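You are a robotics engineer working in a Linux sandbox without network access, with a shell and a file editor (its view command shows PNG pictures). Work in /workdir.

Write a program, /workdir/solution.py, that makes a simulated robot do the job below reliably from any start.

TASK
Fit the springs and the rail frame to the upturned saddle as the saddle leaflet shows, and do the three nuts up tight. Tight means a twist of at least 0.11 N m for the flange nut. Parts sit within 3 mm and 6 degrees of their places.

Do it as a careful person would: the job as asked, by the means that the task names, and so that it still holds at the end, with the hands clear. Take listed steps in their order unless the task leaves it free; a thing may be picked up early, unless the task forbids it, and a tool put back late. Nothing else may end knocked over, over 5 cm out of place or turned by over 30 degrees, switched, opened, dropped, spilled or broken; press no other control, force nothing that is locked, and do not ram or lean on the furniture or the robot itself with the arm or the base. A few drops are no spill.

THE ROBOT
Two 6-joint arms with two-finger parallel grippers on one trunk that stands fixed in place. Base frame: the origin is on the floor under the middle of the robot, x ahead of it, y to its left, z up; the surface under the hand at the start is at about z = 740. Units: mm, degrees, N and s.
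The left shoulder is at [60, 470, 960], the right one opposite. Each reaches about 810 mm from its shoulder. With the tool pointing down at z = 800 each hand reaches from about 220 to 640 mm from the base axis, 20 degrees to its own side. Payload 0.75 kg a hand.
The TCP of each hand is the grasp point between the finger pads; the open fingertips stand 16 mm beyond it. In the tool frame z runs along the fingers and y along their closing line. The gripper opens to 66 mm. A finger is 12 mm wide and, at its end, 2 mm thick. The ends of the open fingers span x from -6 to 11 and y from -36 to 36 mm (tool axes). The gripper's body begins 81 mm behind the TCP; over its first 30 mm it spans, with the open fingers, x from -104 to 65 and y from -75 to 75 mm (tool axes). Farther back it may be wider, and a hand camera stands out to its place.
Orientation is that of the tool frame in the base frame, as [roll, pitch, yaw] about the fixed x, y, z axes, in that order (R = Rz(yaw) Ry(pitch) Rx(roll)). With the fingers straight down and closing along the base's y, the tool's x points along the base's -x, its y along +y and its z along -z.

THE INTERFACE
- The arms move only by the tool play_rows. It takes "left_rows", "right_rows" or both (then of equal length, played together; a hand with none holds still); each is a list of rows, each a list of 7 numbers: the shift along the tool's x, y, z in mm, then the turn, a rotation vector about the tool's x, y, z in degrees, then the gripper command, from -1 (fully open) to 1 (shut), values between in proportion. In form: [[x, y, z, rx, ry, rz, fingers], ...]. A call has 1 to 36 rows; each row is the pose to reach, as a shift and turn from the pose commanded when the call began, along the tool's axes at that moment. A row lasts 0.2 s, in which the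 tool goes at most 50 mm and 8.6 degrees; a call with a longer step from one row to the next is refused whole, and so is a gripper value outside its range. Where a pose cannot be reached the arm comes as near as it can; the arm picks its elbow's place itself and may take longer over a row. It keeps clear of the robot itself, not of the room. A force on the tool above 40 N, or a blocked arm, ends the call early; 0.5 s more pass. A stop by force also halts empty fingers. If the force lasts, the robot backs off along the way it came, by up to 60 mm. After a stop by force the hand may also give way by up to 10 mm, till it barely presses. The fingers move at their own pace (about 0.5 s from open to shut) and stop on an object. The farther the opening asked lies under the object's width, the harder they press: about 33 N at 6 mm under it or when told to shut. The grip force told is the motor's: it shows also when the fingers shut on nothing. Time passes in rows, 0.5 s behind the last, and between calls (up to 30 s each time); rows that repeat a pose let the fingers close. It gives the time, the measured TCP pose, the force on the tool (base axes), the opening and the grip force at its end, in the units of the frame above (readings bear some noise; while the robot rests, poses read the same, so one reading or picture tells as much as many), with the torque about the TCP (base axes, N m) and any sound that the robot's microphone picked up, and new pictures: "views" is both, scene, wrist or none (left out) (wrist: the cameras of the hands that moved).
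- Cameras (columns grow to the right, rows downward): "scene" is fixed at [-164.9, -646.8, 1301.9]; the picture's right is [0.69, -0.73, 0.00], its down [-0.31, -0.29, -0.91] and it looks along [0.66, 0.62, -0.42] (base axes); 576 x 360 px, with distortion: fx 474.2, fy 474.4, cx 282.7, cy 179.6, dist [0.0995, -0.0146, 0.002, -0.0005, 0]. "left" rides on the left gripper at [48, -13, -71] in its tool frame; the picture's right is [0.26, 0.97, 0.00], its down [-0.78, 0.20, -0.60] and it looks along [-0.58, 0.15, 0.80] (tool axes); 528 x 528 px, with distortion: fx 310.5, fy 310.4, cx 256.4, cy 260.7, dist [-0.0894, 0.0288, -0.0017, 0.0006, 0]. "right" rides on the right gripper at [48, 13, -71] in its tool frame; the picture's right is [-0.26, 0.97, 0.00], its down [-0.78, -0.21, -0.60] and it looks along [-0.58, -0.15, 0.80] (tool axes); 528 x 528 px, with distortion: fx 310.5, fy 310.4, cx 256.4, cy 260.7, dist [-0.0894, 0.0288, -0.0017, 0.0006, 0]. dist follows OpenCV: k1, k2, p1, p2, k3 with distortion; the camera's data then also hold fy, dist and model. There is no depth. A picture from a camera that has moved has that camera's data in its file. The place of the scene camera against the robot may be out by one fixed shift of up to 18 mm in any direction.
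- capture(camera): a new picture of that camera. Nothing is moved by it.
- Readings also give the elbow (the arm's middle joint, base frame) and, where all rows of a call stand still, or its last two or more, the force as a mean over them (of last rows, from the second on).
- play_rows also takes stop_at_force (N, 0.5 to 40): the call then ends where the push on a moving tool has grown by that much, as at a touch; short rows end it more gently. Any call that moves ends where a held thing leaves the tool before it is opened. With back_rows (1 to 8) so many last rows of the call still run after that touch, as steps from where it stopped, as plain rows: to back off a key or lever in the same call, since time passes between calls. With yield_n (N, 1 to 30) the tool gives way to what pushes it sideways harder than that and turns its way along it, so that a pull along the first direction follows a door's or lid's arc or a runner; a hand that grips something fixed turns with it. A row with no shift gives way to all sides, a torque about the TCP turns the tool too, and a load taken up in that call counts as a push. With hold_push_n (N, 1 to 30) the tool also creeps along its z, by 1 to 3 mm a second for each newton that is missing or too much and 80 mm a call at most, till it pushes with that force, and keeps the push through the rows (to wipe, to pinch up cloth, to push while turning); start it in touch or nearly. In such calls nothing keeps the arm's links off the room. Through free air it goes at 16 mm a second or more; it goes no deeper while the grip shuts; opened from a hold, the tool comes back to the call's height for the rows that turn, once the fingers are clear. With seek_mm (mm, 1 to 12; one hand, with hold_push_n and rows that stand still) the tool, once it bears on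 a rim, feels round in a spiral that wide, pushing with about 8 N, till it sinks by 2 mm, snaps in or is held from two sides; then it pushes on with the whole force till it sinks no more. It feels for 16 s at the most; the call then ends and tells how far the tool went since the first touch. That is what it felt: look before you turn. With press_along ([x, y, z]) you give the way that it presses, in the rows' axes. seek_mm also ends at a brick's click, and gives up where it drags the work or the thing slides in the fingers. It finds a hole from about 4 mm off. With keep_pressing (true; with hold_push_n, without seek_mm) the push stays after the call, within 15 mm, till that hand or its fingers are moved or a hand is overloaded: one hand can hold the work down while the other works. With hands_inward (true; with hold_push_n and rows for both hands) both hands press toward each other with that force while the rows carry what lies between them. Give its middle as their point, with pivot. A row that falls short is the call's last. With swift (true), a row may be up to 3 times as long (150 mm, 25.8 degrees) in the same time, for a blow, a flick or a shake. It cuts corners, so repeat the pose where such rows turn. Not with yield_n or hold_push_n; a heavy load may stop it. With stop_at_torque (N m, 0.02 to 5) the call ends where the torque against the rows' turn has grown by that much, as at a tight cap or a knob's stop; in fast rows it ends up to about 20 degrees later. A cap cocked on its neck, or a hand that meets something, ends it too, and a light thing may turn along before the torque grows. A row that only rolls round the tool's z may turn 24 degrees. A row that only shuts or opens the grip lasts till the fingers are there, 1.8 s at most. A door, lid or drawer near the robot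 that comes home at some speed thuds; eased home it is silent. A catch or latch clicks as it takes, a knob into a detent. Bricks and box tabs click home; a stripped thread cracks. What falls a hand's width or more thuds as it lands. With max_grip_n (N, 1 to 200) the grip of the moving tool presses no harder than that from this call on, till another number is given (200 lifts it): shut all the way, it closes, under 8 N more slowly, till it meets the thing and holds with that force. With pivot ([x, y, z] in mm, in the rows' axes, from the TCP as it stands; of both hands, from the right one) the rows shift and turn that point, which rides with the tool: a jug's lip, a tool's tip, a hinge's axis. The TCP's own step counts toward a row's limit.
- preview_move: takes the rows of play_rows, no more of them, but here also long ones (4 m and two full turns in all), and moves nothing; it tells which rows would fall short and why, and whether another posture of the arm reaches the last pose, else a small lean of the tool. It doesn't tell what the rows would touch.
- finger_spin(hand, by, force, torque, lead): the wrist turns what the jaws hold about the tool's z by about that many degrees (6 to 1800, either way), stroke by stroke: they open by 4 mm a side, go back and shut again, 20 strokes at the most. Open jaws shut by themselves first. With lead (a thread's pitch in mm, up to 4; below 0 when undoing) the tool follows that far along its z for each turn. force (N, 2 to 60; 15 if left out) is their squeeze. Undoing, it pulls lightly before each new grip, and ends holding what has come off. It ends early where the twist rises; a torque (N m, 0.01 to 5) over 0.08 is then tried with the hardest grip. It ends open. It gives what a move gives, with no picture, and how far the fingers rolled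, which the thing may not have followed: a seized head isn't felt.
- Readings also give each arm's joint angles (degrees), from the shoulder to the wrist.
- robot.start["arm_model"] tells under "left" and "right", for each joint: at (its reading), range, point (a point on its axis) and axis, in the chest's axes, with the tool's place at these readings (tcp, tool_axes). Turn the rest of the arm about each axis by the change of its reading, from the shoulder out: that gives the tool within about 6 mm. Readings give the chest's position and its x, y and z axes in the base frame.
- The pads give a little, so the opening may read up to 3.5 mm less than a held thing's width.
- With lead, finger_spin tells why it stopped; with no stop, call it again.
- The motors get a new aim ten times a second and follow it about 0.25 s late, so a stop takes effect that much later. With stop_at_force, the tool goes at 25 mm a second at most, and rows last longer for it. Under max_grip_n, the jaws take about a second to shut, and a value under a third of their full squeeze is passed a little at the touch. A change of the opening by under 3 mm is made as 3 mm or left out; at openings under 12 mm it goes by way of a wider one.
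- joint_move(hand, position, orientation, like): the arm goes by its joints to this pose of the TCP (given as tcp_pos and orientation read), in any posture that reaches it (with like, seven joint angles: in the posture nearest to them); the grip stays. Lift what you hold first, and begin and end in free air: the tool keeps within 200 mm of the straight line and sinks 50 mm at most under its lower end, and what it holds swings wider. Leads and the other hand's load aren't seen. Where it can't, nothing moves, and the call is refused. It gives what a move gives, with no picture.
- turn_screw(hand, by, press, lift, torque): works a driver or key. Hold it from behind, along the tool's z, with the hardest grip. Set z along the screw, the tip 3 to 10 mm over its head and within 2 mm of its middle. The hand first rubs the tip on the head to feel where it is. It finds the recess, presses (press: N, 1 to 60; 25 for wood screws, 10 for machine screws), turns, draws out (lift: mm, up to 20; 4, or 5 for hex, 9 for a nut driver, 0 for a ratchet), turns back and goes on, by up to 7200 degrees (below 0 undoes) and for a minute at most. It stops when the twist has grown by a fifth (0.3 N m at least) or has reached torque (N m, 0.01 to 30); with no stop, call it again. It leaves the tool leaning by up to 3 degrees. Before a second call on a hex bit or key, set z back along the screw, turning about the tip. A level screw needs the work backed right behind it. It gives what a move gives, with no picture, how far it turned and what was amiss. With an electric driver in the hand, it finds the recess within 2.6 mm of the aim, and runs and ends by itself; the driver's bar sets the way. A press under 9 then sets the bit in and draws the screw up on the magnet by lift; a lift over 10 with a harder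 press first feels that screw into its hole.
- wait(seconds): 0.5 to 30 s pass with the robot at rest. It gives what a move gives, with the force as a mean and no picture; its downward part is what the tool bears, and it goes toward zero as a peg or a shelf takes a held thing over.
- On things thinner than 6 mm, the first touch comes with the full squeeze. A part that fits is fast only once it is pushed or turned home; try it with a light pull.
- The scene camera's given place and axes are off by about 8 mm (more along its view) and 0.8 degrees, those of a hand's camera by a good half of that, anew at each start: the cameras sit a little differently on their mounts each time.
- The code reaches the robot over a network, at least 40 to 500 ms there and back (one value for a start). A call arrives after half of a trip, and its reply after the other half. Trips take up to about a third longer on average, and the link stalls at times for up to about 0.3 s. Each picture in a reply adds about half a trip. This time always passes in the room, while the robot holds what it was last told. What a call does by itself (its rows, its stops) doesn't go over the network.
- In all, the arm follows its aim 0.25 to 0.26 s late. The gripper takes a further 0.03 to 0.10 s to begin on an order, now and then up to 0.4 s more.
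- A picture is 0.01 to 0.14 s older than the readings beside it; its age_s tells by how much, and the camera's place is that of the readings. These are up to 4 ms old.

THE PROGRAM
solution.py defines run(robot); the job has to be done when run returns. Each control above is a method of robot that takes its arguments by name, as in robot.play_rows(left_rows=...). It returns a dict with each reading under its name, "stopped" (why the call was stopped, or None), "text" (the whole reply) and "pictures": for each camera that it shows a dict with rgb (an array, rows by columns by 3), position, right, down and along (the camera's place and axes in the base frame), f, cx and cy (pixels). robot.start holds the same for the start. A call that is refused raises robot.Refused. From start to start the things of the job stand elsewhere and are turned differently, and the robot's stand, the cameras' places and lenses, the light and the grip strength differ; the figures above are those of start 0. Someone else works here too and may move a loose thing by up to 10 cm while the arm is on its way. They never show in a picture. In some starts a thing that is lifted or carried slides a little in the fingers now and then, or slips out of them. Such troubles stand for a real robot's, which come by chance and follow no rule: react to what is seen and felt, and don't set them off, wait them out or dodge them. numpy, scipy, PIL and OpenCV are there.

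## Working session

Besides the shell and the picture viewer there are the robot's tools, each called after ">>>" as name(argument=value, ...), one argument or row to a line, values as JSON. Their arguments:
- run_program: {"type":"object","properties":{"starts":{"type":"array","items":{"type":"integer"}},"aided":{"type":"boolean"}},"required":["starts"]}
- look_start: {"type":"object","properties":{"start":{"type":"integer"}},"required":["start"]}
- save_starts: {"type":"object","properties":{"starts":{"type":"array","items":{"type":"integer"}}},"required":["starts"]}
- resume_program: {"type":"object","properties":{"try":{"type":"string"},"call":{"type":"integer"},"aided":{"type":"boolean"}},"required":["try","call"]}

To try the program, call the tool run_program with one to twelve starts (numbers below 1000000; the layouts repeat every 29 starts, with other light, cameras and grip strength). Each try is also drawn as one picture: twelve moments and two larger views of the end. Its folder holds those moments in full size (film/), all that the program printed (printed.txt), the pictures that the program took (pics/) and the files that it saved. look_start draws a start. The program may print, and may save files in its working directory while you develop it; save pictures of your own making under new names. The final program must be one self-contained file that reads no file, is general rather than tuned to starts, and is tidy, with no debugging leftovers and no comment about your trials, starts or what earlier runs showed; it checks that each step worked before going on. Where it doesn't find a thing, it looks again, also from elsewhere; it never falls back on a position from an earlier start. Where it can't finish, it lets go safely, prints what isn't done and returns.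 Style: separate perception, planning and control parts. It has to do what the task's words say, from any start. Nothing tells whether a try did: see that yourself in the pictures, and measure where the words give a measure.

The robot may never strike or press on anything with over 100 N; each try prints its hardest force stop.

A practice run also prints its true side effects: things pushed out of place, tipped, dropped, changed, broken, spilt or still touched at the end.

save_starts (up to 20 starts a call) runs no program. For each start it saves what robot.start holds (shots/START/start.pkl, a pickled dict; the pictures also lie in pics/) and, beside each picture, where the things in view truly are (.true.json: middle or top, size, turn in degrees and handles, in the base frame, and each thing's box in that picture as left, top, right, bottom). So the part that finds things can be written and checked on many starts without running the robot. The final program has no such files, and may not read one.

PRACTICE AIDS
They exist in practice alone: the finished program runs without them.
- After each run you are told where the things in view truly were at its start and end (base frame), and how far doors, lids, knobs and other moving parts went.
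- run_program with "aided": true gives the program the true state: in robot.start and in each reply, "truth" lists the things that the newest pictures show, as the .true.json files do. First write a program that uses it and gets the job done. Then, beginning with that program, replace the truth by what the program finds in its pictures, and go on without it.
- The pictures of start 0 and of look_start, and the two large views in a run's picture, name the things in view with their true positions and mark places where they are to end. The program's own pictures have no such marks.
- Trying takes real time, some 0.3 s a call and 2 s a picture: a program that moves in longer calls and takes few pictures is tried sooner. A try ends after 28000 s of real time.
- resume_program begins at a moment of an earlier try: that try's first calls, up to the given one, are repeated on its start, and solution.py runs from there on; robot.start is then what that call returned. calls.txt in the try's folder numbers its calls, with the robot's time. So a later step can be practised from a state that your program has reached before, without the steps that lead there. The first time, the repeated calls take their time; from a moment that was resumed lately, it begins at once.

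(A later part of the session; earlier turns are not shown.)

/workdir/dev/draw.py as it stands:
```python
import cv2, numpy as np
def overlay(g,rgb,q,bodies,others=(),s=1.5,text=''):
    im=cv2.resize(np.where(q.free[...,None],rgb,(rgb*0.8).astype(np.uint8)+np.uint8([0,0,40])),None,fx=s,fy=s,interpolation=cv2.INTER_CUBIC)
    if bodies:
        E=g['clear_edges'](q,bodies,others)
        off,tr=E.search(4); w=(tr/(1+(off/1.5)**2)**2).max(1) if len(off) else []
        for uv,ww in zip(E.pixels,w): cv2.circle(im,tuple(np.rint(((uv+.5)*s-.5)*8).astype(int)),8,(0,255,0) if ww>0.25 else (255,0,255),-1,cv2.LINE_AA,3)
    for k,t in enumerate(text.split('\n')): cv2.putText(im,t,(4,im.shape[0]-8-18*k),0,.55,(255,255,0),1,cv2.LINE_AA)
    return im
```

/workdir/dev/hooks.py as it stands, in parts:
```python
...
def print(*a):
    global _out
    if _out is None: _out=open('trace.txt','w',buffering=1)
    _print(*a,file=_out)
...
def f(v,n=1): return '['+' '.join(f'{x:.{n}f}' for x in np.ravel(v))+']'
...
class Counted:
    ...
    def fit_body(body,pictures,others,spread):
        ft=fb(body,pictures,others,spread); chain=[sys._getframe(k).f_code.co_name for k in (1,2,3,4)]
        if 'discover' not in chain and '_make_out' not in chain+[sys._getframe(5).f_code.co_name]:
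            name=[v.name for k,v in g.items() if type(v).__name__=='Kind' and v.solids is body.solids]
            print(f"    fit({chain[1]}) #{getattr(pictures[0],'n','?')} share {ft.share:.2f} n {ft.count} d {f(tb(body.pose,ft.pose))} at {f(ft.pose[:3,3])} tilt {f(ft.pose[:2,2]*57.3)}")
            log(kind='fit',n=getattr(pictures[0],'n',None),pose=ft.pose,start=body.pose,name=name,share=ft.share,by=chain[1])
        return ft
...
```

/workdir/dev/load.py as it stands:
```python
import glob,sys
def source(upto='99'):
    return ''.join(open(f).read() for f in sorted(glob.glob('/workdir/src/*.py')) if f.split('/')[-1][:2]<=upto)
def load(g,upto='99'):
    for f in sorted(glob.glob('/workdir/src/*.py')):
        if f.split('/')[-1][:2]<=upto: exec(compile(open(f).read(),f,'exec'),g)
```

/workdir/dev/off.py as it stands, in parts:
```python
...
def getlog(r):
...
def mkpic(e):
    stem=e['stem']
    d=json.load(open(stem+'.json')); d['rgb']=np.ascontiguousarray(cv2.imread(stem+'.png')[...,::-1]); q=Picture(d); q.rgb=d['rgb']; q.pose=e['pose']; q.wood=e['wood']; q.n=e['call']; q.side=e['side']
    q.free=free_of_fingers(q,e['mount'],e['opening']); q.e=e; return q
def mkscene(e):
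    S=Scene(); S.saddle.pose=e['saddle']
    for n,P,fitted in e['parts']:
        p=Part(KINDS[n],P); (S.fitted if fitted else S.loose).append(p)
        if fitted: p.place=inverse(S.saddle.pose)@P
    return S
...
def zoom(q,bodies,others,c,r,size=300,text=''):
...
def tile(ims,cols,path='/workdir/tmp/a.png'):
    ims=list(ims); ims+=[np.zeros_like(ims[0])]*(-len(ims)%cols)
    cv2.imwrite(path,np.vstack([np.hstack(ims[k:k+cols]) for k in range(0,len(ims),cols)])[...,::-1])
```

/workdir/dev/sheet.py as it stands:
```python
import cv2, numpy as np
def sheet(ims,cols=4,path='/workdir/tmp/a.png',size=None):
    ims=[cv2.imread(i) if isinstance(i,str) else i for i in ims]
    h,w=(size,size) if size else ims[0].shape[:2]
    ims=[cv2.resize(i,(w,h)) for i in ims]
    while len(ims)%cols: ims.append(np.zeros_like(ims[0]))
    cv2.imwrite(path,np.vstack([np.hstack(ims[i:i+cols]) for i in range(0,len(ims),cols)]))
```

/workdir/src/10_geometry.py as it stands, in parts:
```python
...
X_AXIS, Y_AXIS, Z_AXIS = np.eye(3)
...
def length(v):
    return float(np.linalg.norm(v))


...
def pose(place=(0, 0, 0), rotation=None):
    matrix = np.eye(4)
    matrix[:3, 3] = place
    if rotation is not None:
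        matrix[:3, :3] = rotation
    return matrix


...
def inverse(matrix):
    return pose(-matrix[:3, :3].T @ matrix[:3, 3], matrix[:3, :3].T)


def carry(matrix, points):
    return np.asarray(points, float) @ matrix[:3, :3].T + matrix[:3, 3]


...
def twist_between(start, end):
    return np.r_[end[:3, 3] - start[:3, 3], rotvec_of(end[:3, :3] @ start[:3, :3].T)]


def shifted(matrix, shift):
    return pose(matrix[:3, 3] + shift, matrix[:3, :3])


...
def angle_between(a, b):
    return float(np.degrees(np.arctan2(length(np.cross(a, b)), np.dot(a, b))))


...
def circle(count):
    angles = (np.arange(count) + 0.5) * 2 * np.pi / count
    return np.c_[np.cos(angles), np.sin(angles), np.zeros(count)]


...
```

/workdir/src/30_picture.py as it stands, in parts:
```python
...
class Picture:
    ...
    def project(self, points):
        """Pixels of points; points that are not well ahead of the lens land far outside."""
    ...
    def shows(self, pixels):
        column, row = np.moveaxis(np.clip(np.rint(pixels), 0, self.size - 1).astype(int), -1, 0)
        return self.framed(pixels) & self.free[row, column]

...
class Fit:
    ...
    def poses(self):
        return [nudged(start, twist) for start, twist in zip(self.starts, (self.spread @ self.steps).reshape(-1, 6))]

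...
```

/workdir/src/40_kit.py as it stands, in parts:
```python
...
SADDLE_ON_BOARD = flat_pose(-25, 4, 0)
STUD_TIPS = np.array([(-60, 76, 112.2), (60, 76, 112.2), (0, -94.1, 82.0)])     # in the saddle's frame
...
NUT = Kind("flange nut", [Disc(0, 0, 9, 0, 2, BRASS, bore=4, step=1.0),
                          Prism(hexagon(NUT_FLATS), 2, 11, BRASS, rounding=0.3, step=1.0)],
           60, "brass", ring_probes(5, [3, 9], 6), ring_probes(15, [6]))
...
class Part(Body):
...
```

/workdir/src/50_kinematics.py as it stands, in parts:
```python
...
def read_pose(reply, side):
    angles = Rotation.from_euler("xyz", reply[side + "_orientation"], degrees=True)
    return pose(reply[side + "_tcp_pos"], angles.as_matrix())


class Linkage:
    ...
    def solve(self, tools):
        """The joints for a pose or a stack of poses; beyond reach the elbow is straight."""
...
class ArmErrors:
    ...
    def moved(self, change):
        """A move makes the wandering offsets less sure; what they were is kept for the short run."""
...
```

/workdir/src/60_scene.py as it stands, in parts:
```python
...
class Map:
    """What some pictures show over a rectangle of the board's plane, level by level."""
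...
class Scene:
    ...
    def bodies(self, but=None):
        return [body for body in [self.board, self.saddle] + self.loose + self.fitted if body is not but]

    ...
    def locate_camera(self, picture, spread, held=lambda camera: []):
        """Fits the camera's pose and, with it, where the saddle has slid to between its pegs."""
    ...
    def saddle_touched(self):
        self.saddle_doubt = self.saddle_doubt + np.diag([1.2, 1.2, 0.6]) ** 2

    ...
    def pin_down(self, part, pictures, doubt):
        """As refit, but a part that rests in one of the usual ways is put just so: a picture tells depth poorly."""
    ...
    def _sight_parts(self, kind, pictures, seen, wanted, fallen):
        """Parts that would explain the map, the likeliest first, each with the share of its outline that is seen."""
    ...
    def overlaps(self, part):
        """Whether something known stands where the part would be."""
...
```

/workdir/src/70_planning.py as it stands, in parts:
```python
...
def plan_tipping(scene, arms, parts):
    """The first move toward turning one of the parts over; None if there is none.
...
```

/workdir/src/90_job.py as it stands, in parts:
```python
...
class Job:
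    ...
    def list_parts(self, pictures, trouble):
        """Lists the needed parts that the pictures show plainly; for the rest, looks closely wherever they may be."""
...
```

```bash
cd /workdir && cat > dev/t_309.py <<'E'
from off import *
L=[e for e in getlog('056_309') if e['kind']=='see' and e['call'] in (199,200,203,205,210,211,214)]
E={e['call']:e for e in L}
def read(stem):
    d=json.load(open(stem+'.json')); R=np.array([d['right'],d['down'],d['along']]).T; u,_,vt=np.linalg.svd(R); return pose(d['position'],u@vt)
ims=[]
for run,n,ref in (('055',203,200),('055',206,203),('055',209,205),('055',210,211),('055',213,214),('056',0,200),('056',0,203),('056',0,210),('056',0,211),('056',0,214)):
    e=dict(E[ref])
    if run=='055':
        stem=f'/workdir/runs/055_start309/pics/{n}_right'
        e['pose']=e['pose']@inverse(read(e['stem']))@read(stem); e['stem']=stem; e['call']=n
    q=mkpic(e); S=mkscene(e)
    if run=='055':
        S.saddle_doubt=np.diag([2.,2.,1.])**2
        for k in range(2):
            ft=S.locate_camera(q,np.diag([1.,1.,1.,.4,.4,.4]),lambda c:[Part(NUT,c@inverse(e['mount'])@e['hold'])] if e['held'] else [])
            d=twist_between(q.pose,ft.pose); q.pose=ft.pose; S.saddle.pose=ft.poses[1]
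            for p in S.fitted: p.pose=S.saddle.pose@p.place
            print(run,n,'share %.2f'%ft.share,ft.count,'d',f(d),'saddle',f(twist_between(SADDLE_ON_BOARD,S.saddle.pose)[[0,1,5]]))
    tip=carry(S.saddle.pose,STUD_TIPS[np.argmax(STUD_TIPS[:,0])]); bodies=[S.saddle]+[p for p in S.fitted if p.sharp]
    c=tip
    if e['held']:
        nut=Part(NUT,q.pose@inverse(e['mount'])@e['hold'])
        for k in range(2):
            ft=fit_body(nut,[q],S.bodies(),np.diag([2.5,2.5,2.5,3,3,3])); nut.pose=ft.pose
        print(run,q.n,'nut share %.2f'%ft.share,'in cam',f((inverse(q.pose)@nut.pose)[:3,3]),'from tip',f(nut.pose[:3,3]-tip),'tilt',f(nut.pose[:2,2]*57.3),'| by 056 hold',f((q.pose@inverse(e['mount'])@e['hold'])[:3,3]-tip))
        bodies.append(nut); c=nut.pose[:3,3]
    elif ref==200: c=np.array([75,-177,12.])
    im=zoom(q,None,[],c,24,300,run); s=300/(2*310*24/length(q.eye-c)); u=q.project(c)
    if e['held']:
        for z in (0,-15.4):
            for p in q.project(tip+z*Z_AXIS+4*circle(20)): cv2.circle(im,tuple(np.rint(150+s*(p-u)).astype(int)),1,(0,255,0) if z==0 else (255,0,0),-1)
    ims.append(im)
tile(ims,5)
E
cd dev && python3 t_309.py
```

```text
055 203 share 0.72 233 d [0.2 0.2 0.1 -0.1 0.1 -0.1] saddle [-0.7 -0.6 0.2]
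055 203 share 0.73 231 d [0.0 -0.0 0.1 0.0 0.0 -0.0] saddle [-2.3 -1.6 0.5]
055 206 share 0.83 117 d [-0.0 -0.0 0.2 -0.0 0.1 -0.1] saddle [0.6 0.2 -0.0]
055 206 share 0.83 117 d [0.0 0.1 0.1 -0.0 0.0 -0.0] saddle [0.6 0.2 -0.0]
055 206 nut share 0.65 in cam [-6.6 -27.6 92.4] from tip [41.7 -247.7 -85.0] tilt [1.2 2.7] | by 056 hold [39.3 -245.5 -83.4]
055 209 share 0.57 215 d [-0.2 0.1 0.0 0.0 0.1 -0.1] saddle [0.1 1.0 -0.2]
055 209 share 0.57 215 d [-0.1 0.1 -0.0 -0.0 -0.0 -0.0] saddle [-0.1 1.2 -0.2]
055 209 nut share 0.63 in cam [-6.6 -27.8 92.7] from tip [2.3 -1.1 -0.5] tilt [3.2 2.7] | by 056 hold [2.1 2.0 1.6]
055 210 share 0.59 208 d [-0.1 -0.1 -0.2 0.1 0.1 0.0] saddle [-0.0 1.1 -0.2]
055 210 share 0.59 208 d [-0.1 -0.0 -0.1 0.0 -0.0 -0.0] saddle [-0.2 1.2 -0.2]
055 210 nut share 0.67 in cam [-6.6 -27.9 92.8] from tip [2.3 -3.1 -9.7] tilt [3.8 3.7] | by 056 hold [2.1 -0.0 -7.4]
055 213 share 0.64 244 d [0.1 0.1 0.1 -0.1 0.1 -0.1] saddle [-0.2 1.0 -0.2]
055 213 share 0.63 243 d [0.1 0.1 0.1 -0.0 0.0 -0.0] saddle [-0.2 1.1 -0.3]
056 203 nut share 0.97 in cam [-3.6 -25.5 92.9] from tip [39.7 -257.5 -74.0] tilt [0.8 0.7] | by 056 hold [39.8 -257.4 -74.3]
056 210 nut share 0.96 in cam [-3.5 -25.3 92.4] from tip [-0.3 0.3 1.4] tilt [1.5 1.0] | by 056 hold [0.2 0.5 1.0]
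056 211 nut share 0.95 in cam [-3.2 -23.7 92.9] from tip [-1.0 -0.5 -6.3] tilt [0.5 0.6] | by 056 hold [-1.5 -1.1 -7.9]
```

View /workdir/tmp/a.png

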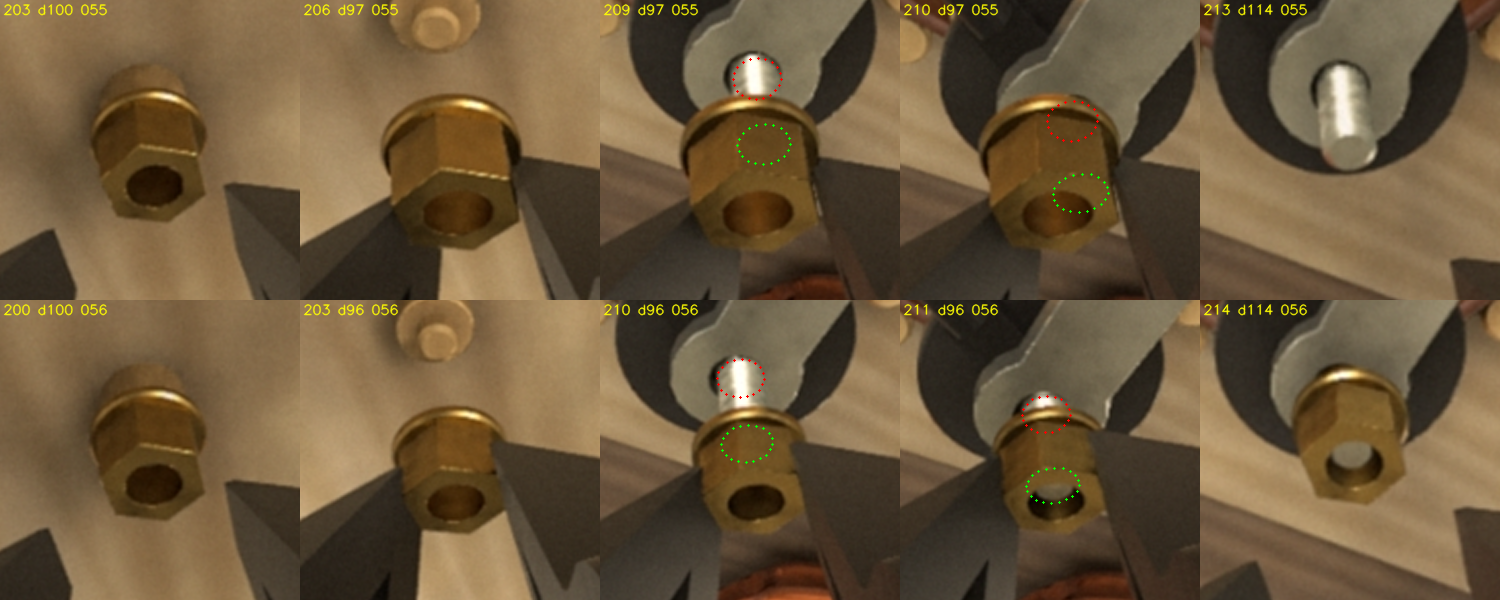

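```bash
cd /workdir && sed -n 1,215p src/40_kit.py
```

```text
# ======================================================================================
# The kit. Places are in the board's frame: its origin is the middle of its top, y runs
# from the saddle's nose to its rear
# ======================================================================================

TABLE_Z, BOARD_THICKNESS = 740.0, 9.0
BOARD_HALF = np.array([150.0, 370.0])
TABLE_CORNER = np.array([-205.0, 430.0])
STAND_FRONT, STAND_TOP = 175.0, 825.0       # of the robot's own stand, in the base frame
SADDLE_ON_BOARD = flat_pose(-25, 4, 0)
STUD_TIPS = np.array([(-60, 76, 112.2), (60, 76, 112.2), (0, -94.1, 82.0)])     # in the saddle's frame
HOLLOW_FLOOR, PLATE_TOP = 19.6, 23.2
PLATE = mirrored([(0, 67.9), (60.1, 49.9), (82, 55.8), (86.1, 82), (66, 104), (0, 113.9)])
RIM = [(0, -126.5), (11, -123.5), (18.2, -115), (21, -102), (22.4, -81), (25.2, -59), (31.2, -35.4), (43.1, -10),
       (57, 7.3), (78.4, 28.4), (92, 48), (97.2, 66.5), (94.1, 88), (80, 107.8), (59.6, 118.8), (34.3, 124.9),
       (0, 127.3)]
FRAME_ON_POSTS = flat_pose(-40, -241, 35.5)
FRAME_EYES = np.array([(-60, 76, 0), (60, 76, 0), (0, -94.1, -26.6)])
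TUBE = np.array([0, -7.1, 25.1])
FRAME_LYING = pose((0, 0, 14.5), turn(9.5 * X_AXIS))
LEAN = 14.5     # of a large spring that stands with one side on the board and the other on the table
NUT_FLATS, NUT_LEAD = 13.0, 1.25
NUT_SLIDES, NUT_SEATS = 7.3, 15.4       # how far below a stud's tip a nut meets the thread, and its seat


def saddle_body():
    solids = [Skirt(RIM, 28.1, 2.5), Prism(PLATE, 21.2, PLATE_TOP, IRON),
              Prism(box(-15, 15, -114.1, -72.2), 21.5, 22.7, IRON), Disc(0, -94.1, 7, 23, 30, STEEL, edges=())]
    solids += [Disc(x, y, 2.65, 24.2, 24.7, BRASS) for x, y in mirrored([(0, 103.8), (28, 99.8), (10, -110.1)])]
    solids += [Disc(x, y, 4, 30, z - 18, STEEL, edges=()) for x, y, z in STUD_TIPS]
    solids += [Disc(x, y, 4, z - 18, z, STEEL, rounding=0.8, edges=("top", "flank")) for x, y, z in STUD_TIPS]
    return Body(solids, SADDLE_ON_BOARD)


def board_body():
    x, y = BOARD_HALF
    solids = [Prism(box(-x, x, -y, y), -BOARD_THICKNESS, 0, LIGHT, edges=("top",), step=5)]
    solids += [Disc(x - 25, y + 5, 7.3, 0, 24.5, LIGHT, rounding=1.0, edges=("top",))
               for x, y in mirrored([(108.5, 57), (61.8, 130), (38.6, -59.3), (0, -139.8)])]
    solids += [Disc(x, y, 8, 0, z, DARK, edges=("flank",)) for x, y, z in carry(FRAME_ON_POSTS, FRAME_EYES)]
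    return Body(solids, np.eye(4))


def surroundings():
    """Points and radii of what is not drawn: the low seats of the parts, the leaflet and what lies beyond it."""
    def patch(xs, ys, z, radius):
        return [(x, y, z, radius) for x in xs for y in ys]

    seats = patch((-95, -20), (190, 330), 6, 11) + patch((56, 63, 70, 77, 84), (253, 317), 6, 4)
    seats += patch((75,), (-177, -239, -301), 6, 7)
    leaflet = [(176 + 0.53 * z, y, z - 9, 10) for z in range(0, 300, 12) for y in range(-490, -59, 14)]
    beyond = patch(range(200, 300, 14), range(-40, 410, 14), 45, 10) + patch(range(90, 300, 14), range(-560, -499, 14), 30, 10)
    return np.array(seats + leaflet + beyond, float)


def floor_map():
    """The height of the table, the board and the saddle's inside, mm by mm."""
    heights = np.full(2 * FLOOR_HALF, -200.0)
    x, y = BOARD_HALF
    for corners, z in ((box(TABLE_CORNER[0] - 8, FLOOR_HALF[0], -FLOOR_HALF[1], TABLE_CORNER[1] + 8), -BOARD_THICKNESS),
                       (box(-x, x, -y, y), 0.0), (mirrored(RIM) + SADDLE_ON_BOARD[:2, 3], HOLLOW_FLOOR),
                       (PLATE + SADDLE_ON_BOARD[:2, 3], PLATE_TOP)):
        cv2.fillPoly(heights, [np.rint(corners + FLOOR_HALF).astype(np.int32)[:, ::-1]], z)
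    return heights


FLOOR_HALF = np.array([450, 750])
FLOOR = floor_map()


def floor_height(points):
    cells = np.clip(np.rint(points[..., :2] + FLOOR_HALF).astype(int), 0, 2 * FLOOR_HALF - 1)
    return FLOOR[cells[..., 0], cells[..., 1]]


def on_floor(point):
    return np.r_[point[:2], max(floor_height(point), -BOARD_THICKNESS)]


def frame_solids():
    bends = np.array([(56.5, 63.6, 1.2), (46.4, 47.3, 2.8), (21.1, 23.7, 2.7), (21.1, -36.4, 2.2),
                      (9.6, -67.4, -23.8), (3.5, -87.7, -22.6)])
    solids = [Rod(a * (side, 1, 1), b * (side, 1, 1), 3.0, IRON) for side in (-1, 1) for a, b in zip(bends, bends[1:])]
    solids += [Disc(x, y, radius, z, z + 3, IRON, bore=5.5, rounding=0.5, edges=("rim", "bore"))
               for (x, y, z), radius in zip(FRAME_EYES, (11.1, 11.1, 13.1))]
    solids += [Prism(box(x, x + 10.5, -18.7, 4.1), -2, 12.4, STEEL, rounding=1.0) for x in (-24.2, 13.7)]
    return solids + [Disc(0, TUBE[1], 14.4, -4, TUBE[2], STEEL, bore=11.3, rounding=0.4, edges=("top",))]


def hexagon(flats):
    return circle(6)[:, :2] * flats / np.sqrt(3)


def ring_probes(radius, heights, count=10):
    return np.concatenate([circle(count) * radius + z * Z_AXIS for z in heights])


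class Kind:
    """A sort of part. Its own frame has z up, as it is fitted.

    period: the yaw after which it looks the same (0: round); evidence: the picture layer that shows it;
    inside and outside: points where that layer should and should not show something.
    """

    def __init__(self, name, solids, period, evidence, inside, outside, least_score=0.45, least_share=0.5):
        self.name, self.solids, self.period = name, solids, period
        self.least_score, self.least_share = least_score, least_share
        self.evidence, self.inside, self.outside = evidence, np.array(inside, float), np.array(outside, float)
        points, radii = Body(solids, np.eye(4)).surface()
        self.height = float(np.max(points[:, 2] + radii))
        self.radius = float(np.max(np.linalg.norm(points[:, :2], axis=1) + radii))


def cup_kind(name, spigot_up):
    flange, spigot = (0, 3) if spigot_up else (6, 0)
    solids = [Disc(0, 0, 21, flange, flange + 3, IRON, bore=4.5),
              Disc(0, 0, 12.8, spigot, spigot + 6, IRON, bore=4.5),
              Ring(0, 0, 21, flange, flange + 3, CREASE, side=1), Ring(0, 0, 4.5, 0, 9, HOLE, side=-1, step=1.0)]
    solids += [Ring(0, 0, 12.7, 0, 9, CREASE, side=1)] if spigot_up else []
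    return Kind(name, solids, 0, "plain grey", np.r_[ring_probes(17, [4]), ring_probes(10, [6], 5)], ring_probes(27, [4]))


def spring_kind(name, radius, height):
    """Its outline is a little inside its true size, because the chrome mirrors the wood at its edges."""
    levels = np.linspace(4, height - 2, 4)
    solids = [Disc(0, 0, radius - 0.4, 1.7, height + 0.2, COIL, bore=radius - 4.5, rounding=2.0, edges=("rim", "flank")),
              Ring(0, 0, radius - 2.5, 1, height - 1, WIRE)]
    kind = Kind(name, solids, 0, "coil", ring_probes(radius - 3, levels, 8), ring_probes(radius + 7, levels, 8), 0.25, 0.3)
    kind.radius, kind.height = radius, height
    return kind


def brace_kind():
    solids = [Disc(x, 0, 10.8, 0, 4, STEEL, bore=5.0, rounding=0.4, edges=("top",)) for x in (-60, 60)]
    solids.append(Prism(box(-53, 53, -8, 8), 0, 4, STEEL, rounding=0.4, edges=("top",)))
    line = np.linspace(-50, 50, 9)
    return Kind("cross brace", solids, 180, "plain grey",
                [(x, y, 4) for x in line for y in (-4, 4)] + [(x, y, 4) for x in (-61, 61) for y in (-8, 8)],
                [(x, y, 3) for x in line for y in (-14, 14)] + [(x, y, 3) for x in (-77, 77) for y in (-3, 0, 3)])


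def frame_kind():
    solids = frame_solids()
    rails = np.concatenate([solid.line[2::5] for solid in solids if isinstance(solid, Rod)])
    eyes = np.concatenate([eye + circle(4) * 8.5 for eye in FRAME_EYES])
    beside = np.r_[rails + 10 * X_AXIS, rails - 10 * X_AXIS]
    beside = beside[np.linalg.norm(beside[:, None, :2] - np.r_[rails, [TUBE]][:, :2], axis=2).min(1) > 8]
    return Kind("rail frame", solids, 360, "grey", np.r_[rails, eyes, [(-19, -7, 12), (19, -7, 12)]], beside, 0.15)


LOWER_CUP, UPPER_CUP = cup_kind("lower spring cup", True), cup_kind("upper spring cup", False)
LARGE_SPRING, NOSE_SPRING = spring_kind("large spring", 19.8, 60), spring_kind("nose spring", 11.8, 40.5)
FRAME, BRACE = frame_kind(), brace_kind()
NUT = Kind("flange nut", [Disc(0, 0, 9, 0, 2, BRASS, bore=4, step=1.0),
                          Prism(hexagon(NUT_FLATS), 2, 11, BRASS, rounding=0.3, step=1.0)],
           60, "brass", ring_probes(5, [3, 9], 6), ring_probes(15, [6]))


EYES = {BRACE: [(-60, 0, 0), (60, 0, 0)],        # with how much later than the others each meets its stud
        FRAME: np.c_[FRAME_EYES[:, :2], FRAME_EYES[:, 2] + STUD_TIPS[0, 2] - STUD_TIPS[:, 2]]}
SEATS = {LOWER_CUP: [(-95, 190, 8), (-20, 190, 8)], UPPER_CUP: [(-95, 330, 4), (-20, 330, 4)], BRACE: [(70, 285, 9)],
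         NUT: [(75, -177, 8), (75, -239, 8), (75, -301, 8)], FRAME: [tuple(FRAME_ON_POSTS[:3, 3])]}


def support_height(kind, point):
    """The height at which a part of that kind rests there: on its seat, the board or the table."""
    seats = [z for x, y, z in SEATS.get(kind, ()) if length(point[:2] - (x, y)) < 5]
    return seats[0] if seats else float(floor_height(point))


def tilted(kind, middle, tilt, yaw):
    """The pose of a part with its middle at a point, tilted about a level axis that has that yaw."""
    return flat_pose(*middle, yaw) @ pose(rotation=turn(tilt * X_AXIS)) @ pose(-kind.height / 2 * Z_AXIS)


class Part(Body):
    STANDING_SPRING_SHARE = 0.43    # of its outline; a spring on its side can pass for a standing one up to this

    def __init__(self, kind, where):
        super().__init__(kind.solids, where)
        self.kind, self.place = kind, None      # place: its pose in the saddle's frame, once it is fitted

    @property
    def middle(self):
        return carry(self.pose, self.kind.height / 2 * Z_AXIS)

    @property
    def top(self):
        return carry(self.pose, self.kind.height * Z_AXIS)

    @property
    def lying(self):
        return abs(self.pose[2, 2]) < 0.7

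    @property
    def upright(self):
        """Whether it lies the right way up; a spring always does."""
        return self.pose[2, 2] > 0.7 or not self.sharp

    @property
    def least_share(self):
        """Of its outline that has to be seen; less where iron lies on iron."""
        if not self.sharp and not self.lying:
            return self.STANDING_SPRING_SHARE
        return self.kind.least_share - 0.1 * (self.solids[0].look == IRON and floor_height(self.middle) == PLATE_TOP)

    @property
    def seated(self):
        """Whether it lies as the kit was laid out."""
        return self.pose[2, 2] > 0.99 and any(length(self.pose[:3, 3] - seat) < 5 for seat in SEATS.get(self.kind, ()))

    def like_poses(self):
        """The poses that it may be taken to have: a spring is the same end for end."""
        flipped = self.pose @ pose((0, 0, self.kind.height), turn(180 * Y_AXIS))
        return [self.pose, flipped] if self.lying and not self.sharp else [self.pose]
```

```bash
cd /workdir && cat > dev/t_309b.py <<'E'
from off import *
L=[e for e in getlog('056_309') if e['kind']=='see' and e['call'] in (199,200,203,205,210,211,214)]
E={e['call']:e for e in L}
def read(stem):
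    d=json.load(open(stem+'.json')); R=np.array([d['right'],d['down'],d['along']]).T; u,_,vt=np.linalg.svd(R); return pose(d['position'],u@vt)
def pic(n,ref):
    e=dict(E[ref]); stem=f'/workdir/runs/055_start309/pics/{n}_right'
    e['pose']=e['pose']@inverse(read(e['stem']))@read(stem); e['stem']=stem; e['call']=n
    q=mkpic(e); S=mkscene(e)
    for k in range(2): q.pose=S.locate_camera(q,np.diag([1.,1.,1.,.4,.4,.4])).pose
    return q,S
if __name__=='__main__':
    import off
    fb=off.fit_body
    def loud(body,pictures,others,spread):
        ft=fb(body,pictures,others,spread); print('     fit share %.2f n %d at'%(ft.share,ft.count),f(ft.pose[:3,3])); return ft
    off.fit_body=loud
    q1,S=pic(202,199); q2,_=pic(203,200)
    nut=min([p for p in S.loose if p.kind is NUT],key=lambda p:abs(p.pose[1,3]+177)); P=nut.pose
    for d in ((0,0,0),(.5,1,0),(-.5,-1,0),(0,2,0)):
        nut.pose=shifted(P,np.array(d,float))
        for q,doubt in ((q1,4.),(q2,1.5)):
            ft=S.pin_down(nut,[q],doubt); nut.pose=ft.pose; print(d,q.n,'->',f(ft.pose[:3,3]),'%.2f'%ft.share)
E
cd dev && python3 t_309b.py
```

```text
     fit share 0.70 n 68 at [75.8 -174.5 5.8]
     fit share 0.52 n 51 at [76.7 -171.2 0.0]
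     fit share 0.56 n 67 at [75.8 -175.6 8.0]
(0, 0, 0) 202 -> [75.8 -175.6 8.0] 0.56
     fit share 0.53 n 66 at [75.8 -174.2 7.6]
     fit share 0.56 n 46 at [77.9 -167.6 0.0]
     fit share 0.52 n 66 at [75.7 -174.4 8.0]
(0, 0, 0) 203 -> [77.9 -167.6 0.0] 0.56
     fit share 0.70 n 68 at [75.9 -174.5 5.7]
     fit share 0.52 n 51 at [76.7 -171.2 0.0]
     fit share 0.56 n 67 at [75.8 -175.6 8.0]
(0.5, 1, 0) 202 -> [75.8 -175.6 8.0] 0.56
     fit share 0.54 n 66 at [75.8 -174.2 7.6]
     fit share 0.56 n 46 at [77.9 -167.6 0.0]
     fit share 0.52 n 66 at [75.7 -174.4 8.0]
(0.5, 1, 0) 203 -> [77.9 -167.6 0.0] 0.56
     fit share 0.70 n 68 at [75.8 -174.5 5.8]
     fit share 0.52 n 51 at [76.7 -171.2 0.0]
     fit share 0.56 n 67 at [75.8 -175.6 8.0]
(-0.5, -1, 0) 202 -> [75.8 -175.6 8.0] 0.56
     fit share 0.54 n 66 at [75.8 -174.3 7.6]
     fit share 0.56 n 46 at [77.9 -167.6 0.0]
     fit share 0.52 n 66 at [75.7 -174.4 8.0]
(-0.5, -1, 0) 203 -> [77.9 -167.6 0.0] 0.56
     fit share 0.70 n 68 at [75.9 -174.5 5.7]
     fit share 0.52 n 51 at [76.7 -171.2 0.0]
     fit share 0.56 n 67 at [75.8 -175.6 8.0]
(0, 2, 0) 202 -> [75.8 -175.6 8.0] 0.56
     fit share 0.53 n 66 at [75.8 -174.3 7.6]
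     fit share 0.56 n 46 at [77.9 -167.6 0.0]
     fit share 0.52 n 66 at [75.7 -174.4 8.0]
(0, 2, 0) 203 -> [77.9 -167.6 0.0] 0.56
```

```bash
cd /workdir && grep -n "support_height" src/*.py && sed -n 1,304p src/70_planning.py
```

```text
src/40_kit.py:165:def support_height(kind, point):
src/60_scene.py:335:        if support_height(kind, where[:3, 3]) == z and (z >= 0 or length(overhang(where)) > kind.radius - 3):
src/60_scene.py:368:    ground = np.r_[part.middle[:2], support_height(NUT, part.middle)]
# ======================================================================================
# Planning: where the tool goes
# ======================================================================================

DOWN = np.diag([-1.0, 1.0, -1.0])
LEAST_ELBOW = 24.0


def tool_at(tip, yaw, pitch=0.0):
    """The tool with its fingertips at a point, pointing down and by `pitch` toward `yaw`."""
    rotation = spin(2, yaw) @ spin(1, -pitch) @ DOWN
    return pose(tip - rotation @ FINGERTIP, rotation)


def raised(poses, height):
    return pose((0, 0, height)) @ poses


def excess(values, scale):
    return (np.maximum(values, 0) / scale) ** 2


def strain(arm, tools):
    """How awkward a pose, or each of a stack of poses, is for an arm: 0 is easy, infinite out of reach."""
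    joints = arm.joints_for(tools)
    room = np.minimum(joints - arm.linkage.low, arm.linkage.high - joints)
    _, _, elbow, forearm, wrist, roll = joints.T
    on_base = inverse(arm.errors.base) @ tools
    corners = on_base[..., :3, :3] @ arm.hand.corners.T + on_base[..., :3, 3:]
    off_stand = np.maximum(corners[..., 0, :] - STAND_FRONT, corners[..., 2, :] - STAND_TOP).min(-1)
    reachable = (elbow > LEAST_ELBOW) & (wrist > 14) & (room.min(-1) > 4) & (np.abs(forearm) < 110) & (off_stand > 10)
    cost = excess(45 - elbow, 20) + excess(40 - wrist, 15) + excess(30 - room[..., 5], 25) + (roll / 150) ** 2
    return np.where(reachable, cost + excess(28 - off_stand, 10), np.inf)


def outward(arm, point):
    return bearing(np.subtract(point, arm.shoulder))


def viewpoint(arm, point, distance, turn_by=0.0, lean=-5.0):
    """A pose from which the hand's camera sees the point well clear of the fingers."""
    def option(pitch):
        rotation = tool_at(np.zeros(3), outward(arm, point) + turn_by, pitch)[:3, :3]
        tool = pose(point - rotation @ (arm.mount[:3, 3] * (1, 0, 1) + distance * unit((-0.36, 0, 0.93))), rotation)
        return strain(arm, tool) + ((pitch - lean) / 20) ** 2, tool

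    cost, tool = min((option(pitch) for pitch in range(-10, 46, 5)), key=lambda entry: entry[0])
    return tool if np.isfinite(cost) else None


def straight_path(arm, start, end):
    """Joint angles along a straight line of the fingertips. The wrist turns the way its joints allow."""
    first, last = arm.joints_for(start), arm.joints_for(end)
    tips = carry(start, FINGERTIP), carry(end, FINGERTIP)
    count = 2 + int(max(length(tips[1] - tips[0]) / 8, np.abs(last - first).max() / 2))
    twist = twist_between(start, end)
    path = []
    for share in np.linspace(0, 1, count):
        blend = first + share * (last - first)
        near = length(twist[3:]) < 20 and abs(last[5] - first[5]) < 90
        rotation = turn(share * twist[3:]) @ start[:3, :3] if near else arm.tool_for(blend)[:3, :3]
        joints = arm.joints_for(pose(tips[0] + share * (tips[1] - tips[0]) - rotation @ FINGERTIP, rotation))
        usable = np.abs(joints - blend)[3:].max() < 45 and joints[2] > 12 and abs(joints[5]) < 174
        if not usable:
            return [first + share * (last - first) for share in np.linspace(0, 1, count)]
        path.append(joints)
    return path


def paced(linkage, path, step, swing_step):
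    """The path cut into rows of at most so many mm and degrees, with a soft start and end."""
    tools = [linkage.tool(joints) for joints in path]
    twists = np.array([twist_between(a, b) for a, b in zip(tools, tools[1:])])
    costs = np.maximum(np.linalg.norm(twists[:, :3], axis=1) / step, np.linalg.norm(twists[:, 3:], axis=1) / swing_step)
    marks = np.r_[0, np.cumsum(costs + 1e-9)]
    speeds = next(speeds for speeds in (np.minimum(np.minimum(0.45 * np.arange(1, n + 1), 0.3 * np.arange(n, 0, -1)), 1)
                                        for n in itertools.count(1)) if speeds.sum() >= marks[-1])
    stops = np.cumsum(speeds) / speeds.sum() * marks[-1]
    return np.array([np.interp(stops, marks, column) for column in np.transpose(path)]).T


# ======================================================================================
# Planning: grips, room for the hand, and ways over the obstacles
# ======================================================================================

TIP_HALF_WIDTH = 5.5


def finger_points(corners, opening):
    return np.concatenate([(corners + shift) * mirror for mirror, shift in finger_frames(opening)])


def clearance(hand, tool, openings, balls, between=np.False_):
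    """The least gap from the hand to the balls. The fingers ignore those under them or marked as `between`."""
    local = carry(inverse(tool), balls[:, :3])
    gaps = [hull.distance(local) - balls[:, 3] for hull in hand.hulls]
    lowest = carry(tool, finger_points(FINGER_CORNERS[0], openings[0]))[:, 2].min()
    outer = (balls[:, 2] + balls[:, 3] > lowest - 0.8) & ~between
    for opening in openings:
        folded = np.c_[local[outer, 0], np.abs(local[outer, 1]) - opening / 2, local[outer, 2]]
        gaps += [hull.distance(folded) - balls[outer, 3] for hull in FINGER_HULLS]
    return float(np.concatenate(gaps + [[100.0]]).min())


def floor_gaps(tools, opening):
    """How high the fingers and the hand's body are over the board or the table, for each of a stack of poses."""
    def gaps(points):
        points = points @ tools[:, :3, :3].transpose(0, 2, 1) + tools[:, None, :3, 3]
        return (points[..., 2] - floor_height(points)).min(1)

    return gaps(finger_points(FINGER_CORNERS[0], opening)), gaps(np.r_[HANDS["left"].corners, HANDS["right"].corners])


def pinch(point, yaw, pitch):
    """The tool with the lowest corner of its fingertips level with a point between them."""
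    return tool_at(point + TIP_HALF_WIDTH * abs(np.sin(np.radians(pitch))) * Z_AXIS, yaw, pitch)


class Grips:
    """The ways to take a kind of part, as tool poses in its frame.

    spots: where it may be pinched, each with a cost. Grips of one family hold the part alike; `flats` are
    the yaws at which the fingers can close on it; leaning fingers reach `past` the spot, or are set `ahead` of it.
    """

    def __init__(self, kind, width, spots, yaws=range(0, 360, 15), pitches=range(0, 41, 5), flats=None, own=None,
                 past=0, ahead=0):
        self.width, self.opening = width, width + (18 if kind.evidence == "coil" else 12)
        tools, costs, families, usable = [], [], [], []
        for (index, (point, cost)), yaw, pitch in itertools.product(enumerate(spots), yaws, pitches):
            lean = abs(np.sin(np.radians(pitch)))
            tool = pinch(point + ahead * lean * spin(2, yaw)[:, 0], yaw, pitch) @ pose(past * lean * Z_AXIS)
            if own is None or min(clearance(hand, tool, (width, self.opening), own) for hand in HANDS.values()) > 1:
                tools.append(tool)
                costs.append(cost + min((pitch / 25) ** 2, 3.0) + (2.5 if past and pitch < -5 else 0.0))
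                families.append((index, pitch, yaw % kind.period if kind.period > 60 else 0))
                usable.append(flats is None or yaw in flats)
        self.tools, self.costs, self.usable = np.array(tools), np.array(costs), np.array(usable)
        self.family = np.unique(families, axis=0, return_inverse=True)[1].ravel()

    def best_of_families(self, costs):
        best = np.full((self.family.max() + 1, len(costs)), np.inf)
        np.minimum.at(best, self.family, costs.T)
        return best.T


class Berth:
    """A pose at which a part is taken or left, going straight up or down by `rise`.

    costs: of each grip for each arm; taking, leaving: the least of each family for each arm.
    """

    def __init__(self, arms, part, where, rise=40.0, grips=None):
        self.arms, self.part, self.where, self.grips = arms, part, where, grips or grips_for(part)
        self.tools, self.examined = where @ self.grips.tools, False
        fingers, body = floor_gaps(self.tools, self.grips.opening)
        low = np.where((body > 4) & (fingers > -1), excess(14 - body, 5), np.inf)
        askew = excess(np.abs(self.tools[:, 2, 1]) - 0.15, 0.12)        # one finger higher than the other
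        self._set_costs(np.array([strain(arm, self.tools) + strain(arm, raised(self.tools, rise)) for arm in arms])
                        + low + askew + self.grips.costs / 2)

    def _set_costs(self, costs):
        self.costs, self.taking_costs = costs, np.where(self.grips.usable, costs, np.inf)
        self.leaving, self.taking = (self.grips.best_of_families(each) for each in (costs, self.taking_costs))

    def examine(self, scene):
        """Counts the want of room for the hand, and failures of like grips, into the costs."""
        kind, openings, balls = self.part.kind, (self.grips.width, self.grips.opening), scene.obstacles(but=self.part)
        apart = np.linalg.norm(balls[:, :2] - self.where[:2, 3], axis=1)
        near = (apart < 230) & (balls[:, 2] + balls[:, 3] > self.where[2, 3] - 25)
        beneath = apart[near] < (kind.radius + 3 if kind.period <= 60 and self.where[2, 2] > 0.7 else 0)
        balls, crowding = balls[near], np.full(self.costs.shape, np.inf)
        for which, index in np.argwhere(self.costs < min(self.costs.min() + 8, 15)):
            hand, tool = self.arms[which].hand, self.tools[index]
            gap = min(clearance(hand, raised(tool, z), openings, balls, beneath) for z in (0, 14))
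            failures = sum(arm is self.arms[which] and length(twist_between(tool, failed) / (40, 40, 40, 22, 22, 22)) < 1
                           for arm, failed in scene.shunned)
            crowding[which, index] = excess(12 - gap, 5) + excess(2 - gap, 1) + 2 * failures if gap > -1.5 else np.inf
        self._set_costs(self.costs + crowding)
        self.examined = True
        return self

    def grip(self, costs, family):
        return self.grips.tools[np.argmin(np.where(self.grips.family == family, costs, np.inf))]


def on_axis(*levels):
    return [(z * Z_AXIS, cost) for z, cost in levels]


SPRING_PITCHES = [*range(-40, 66, 5), 80, 90]
GRIPS = {
    LOWER_CUP: Grips(LOWER_CUP, 42, on_axis((-3.5, 0), (0.4, 2))),
    UPPER_CUP: Grips(UPPER_CUP, 42, on_axis((2, 0))),
    LARGE_SPRING: Grips(LARGE_SPRING, 39, on_axis((34, 0), (44, 1)), pitches=SPRING_PITCHES, past=5),
    NOSE_SPRING: Grips(NOSE_SPRING, 23.5, on_axis((20, 0), (31, 1)), range(0, 360, 10), SPRING_PITCHES, past=5),
    BRACE: Grips(BRACE, 16, on_axis((-3.5, 0), (0.4, 2)), (0, 180), range(-20, 46, 5)),
    NUT: Grips(NUT, NUT_FLATS, on_axis((3.5, 0)), pitches=range(0, 31, 5), flats=range(30, 360, 60)),
    FRAME: Grips(FRAME, 28.8, [(TUBE * (1, 1, 0) + z * Z_AXIS, cost) for z, cost in ((6, 0), (14.5, 0.5))],
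                 range(0, 360, 10), range(-15, 41, 5), own=np.c_[Body(FRAME.solids[:-1], np.eye(4)).surface()])}
SPIGOT_GRIPS = Grips(LOWER_CUP, 26.5, on_axis((3.6, 0)), ahead=4.5)
TIPPING_GRIPS = {
    LOWER_CUP: Grips(LOWER_CUP, 42, on_axis((-3.5, 0), (0.4, 2)), pitches=(-40, -35)),
    UPPER_CUP: Grips(UPPER_CUP, 42, on_axis((2, 0)), pitches=(-40, -35)),
    NUT: Grips(NUT, 18, on_axis((-3.3, 0)), range(0, 360, 10), (55, 60, 65, 70, 85, 100, 115, 140, 145, 150), past=6.5)}


def grips_for(part):
    """Off its seat, a lower cup lies too flat to be pinched by its flange."""
    return SPIGOT_GRIPS if part.kind is LOWER_CUP and not part.seated else GRIPS[part.kind]


class Move:
    """The best way for one arm to carry a part from one berth to another."""

    def __init__(self, source, target):
        totals = source.taking + target.leaving
        which, self.family = np.unravel_index(np.argmin(totals), totals.shape)
        self.arm, self.source, self.target = source.arms[which], source, target
        self.grip = source.grip(source.taking_costs[which], self.family)
        self.goal = self.goal_at(target)

    def goal_at(self, berth):
        """The part's pose at a berth; a round part may be turned to suit the arm."""
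        return berth.where @ berth.grip(berth.costs[berth.arms.index(self.arm)], self.family) @ inverse(self.grip)


def free_poses(scene, part, attitudes, margin, count):
    """Some poses, with these attitudes, at which the part has nothing but the board beneath it and around it."""
    skyline, outline = Skyline(scene.obstacles(but=part), margin), part.at(np.eye(4)).surface()[0][::3]

    def free(where):
        points = carry(where, outline)
        return (np.all(np.abs(points[:, :2]) < BOARD_HALF + 4 - margin) and not floor_height(points).any()
                and skyline.shortfall(points * (1, 1, 0)) <= margin)

    poses = [shifted(attitude, (x, y, 0)) for attitude in attitudes for x in range(-132, 133, 12) for y in range(-340, 341, 17)]
    shuffled = (poses[index] for index in np.random.default_rng(0).permutation(len(poses)))
    return itertools.islice(filter(free, shuffled), count)


def rests(scene, source):
    """Berths on free parts of the board where the part from a berth can be set down."""
    part, kind = source.part, source.part.kind
    yaws = range(0, kind.period, 20) if kind.period > 60 else [0]
    groups = [[flat_pose(0, 0, 0, yaw) @ (FRAME_LYING if kind is FRAME else np.eye(4)) for yaw in yaws]]
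    if part.lying:
        groups.append([tilted(kind, (0, 0, kind.radius), 90, yaw) for yaw in range(0, 360, 30)])
    return [Berth(source.arms, part, where, grips=source.grips)
            for attitudes in groups for where in free_poses(scene, part, attitudes, 8.0, 120)]


def cheapest_route(scene, layers):
    """The cost and the berths of the cheapest route through one berth of each layer."""
    for _ in range(25):
        costs, routes = np.zeros(len(layers[-1])), [[berth] for berth in layers[-1]]
        for here, there in reversed(list(zip(layers, layers[1:]))):
            onward = np.array([berth.leaving.ravel() for berth in there]) + costs[:, None]
            totals = np.array([berth.taking.ravel() for berth in here]) + onward.min(0)
            nexts = onward.argmin(0)[totals.argmin(1)]
            costs, routes = totals.min(1), [[berth] + routes[index] for berth, index in zip(here, nexts)]
        route = routes[costs.argmin()]
        if np.isinf(costs.min()) or all(berth.examined for berth in route):
            return costs.min(), route
        for berth in {berth for berth in route if not berth.examined}:
            berth.examine(scene)
    return cheapest_route(scene, [[berth for berth in layer if berth.examined] for layer in layers])


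def plan_move(scene, arms, parts, where, rise):
    """The first move that brings one of the parts toward a pose, and whether it gets there; None if none does."""
    detour, best_cost, best = 4.0, np.inf, None
    ends = [([Berth(arms, part, start).examine(scene) for start in part.like_poses()],
             [Berth(arms, part, where, rise).examine(scene)]) for part in parts]
    for stops in range(3):
        for sources, targets in ends:
            if best_cost > detour * stops + 1.5:
                between = [rests(scene, sources[0])] * stops if stops else []
                cost, route = cheapest_route(scene, [sources, *between, targets]) if all(between) else (np.inf, None)
                if cost + detour * stops < best_cost:
                    best_cost, best = cost + detour * stops, (Move(*route[:2]), stops == 0)
    return best


def plan_tipping(scene, arms, parts):
    """The first move toward turning one of the parts over; None if there is none.

    A hand that leans back pinches its flange, swings forward as far as the board allows and lets it go aslant.
    """
    best_cost, best = np.inf, None
    for part in parts:
        tilt, height = (max(angle_between(part.pose[:3, 2], Z_AXIS) - 88, 10), 16) if part.kind is NUT else (112, 40)
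        attitudes = [tilted(part.kind, (0, 0, height), tilt, yaw) for yaw in range(0, 360, 20)]
        source, *targets = [Berth(arms, part, where, grips=TIPPING_GRIPS[part.kind])
                            for where in [part.pose, *free_poses(scene, part, attitudes, 20.0, 300)]]
        source.examine(scene)
        for layers in ([[source], targets], [[source], rests(scene, source), targets]):
            cost, route = cheapest_route(scene, layers) if all(layers) else (np.inf, None)
            cost += 3 * part.seated + 6 * len(layers)
            if cost < best_cost:
                best_cost, best = cost, Move(*route[:2])
    return best
```

```bash
cd /workdir && cat > dev/t_309c.py <<'E'
from off import *
import off, hooks
g=vars(off); sys.modules['solution']=off
class U(pickle.Unpickler):
    def find_class(s,m,n):
        return g[n] if n in g and isinstance(g[n],type) and not m.startswith(('numpy','scipy')) else super().find_class(m,n)
    def persistent_load(s,k): return None if k in('robot','none') else g[k[7:]].solids if k.startswith('solids:') else g['HANDS'][k[5:]] if k.startswith('hand:') else g[k]
job=U(open('/workdir/runs/056_start309/ck_226.pkl','rb')).load(); S=job.scene; S.loose=[]
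log=getlog('056_309')
def read(stem):
    d=json.load(open(stem+'.json')); R=np.array([d['right'],d['down'],d['along']]).T; u,_,vt=np.linalg.svd(R); return pose(d['position'],u@vt)
given={}
for e in log:
    if e['kind']=='call' and e['stem']:
        side=e['stem'].split('_')[-1]; given[side]=inverse(read_pose(e['reply'],side))@read(e['stem'])
def see(n):
    stem=glob.glob(f'/workdir/runs/055_start309/pics/{n}_*.json')[0][:-5]; side=stem.split('_')[-1]; arm=job.arms[side=='right']
    j=arm.linkage.solve(read(stem)@inverse(given[side])); arm.errors.moved(j-arm.joints); arm.joints=j; arm.opening=66; arm.finger_views=[None]*6
    d=json.load(open(stem+'.json')); d['rgb']=np.ascontiguousarray(cv2.imread(stem+'.png')[...,::-1]); arm.reply={'pictures':{side:d}}
    q=arm.see(); q.rgb=d['rgb']; q.n=n; return q
if __name__=='__main__':
    S.saddle_touched()
    P=[see(n) for n in (302,303,304,305,307,308,309,310,311,313,314,315,316,317)]
    c=np.array([-26,50,25.])
    tile([zoom(q,None,[],c,40,300) for q in P if q.shows(q.project(c[None]))[0]][:10],5)
    for name,seen,fallen in (('far',Map(P,S.LOW,S.HIGH),False),('near',Map(P,c[:2]-45,c[:2]+45),True)):
        print(name,[(f(p.middle),'tilt %.0f'%angle_between(p.pose[:3,2],Z_AXIS),'%.2f'%sh,S.overlaps(p)) for p,sh in S._sight_parts(NUT,P,seen,1,fallen)])
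    job.list_parts(P,np.array([36,80,23.])); print([(f(p.middle),p.upright,p.lying) for p in S.loose])
    if S.loose: print('tip',plan_tipping(S,job.arms,S.loose))
E
cd dev && python3 t_309c.py
```

```text
far []
near [('[-23.9 48.7 27.2]', 'tilt 15', '0.66', False)]
[('[-24.1 48.7 27.2]', np.True_, np.False_)]
tip None
```

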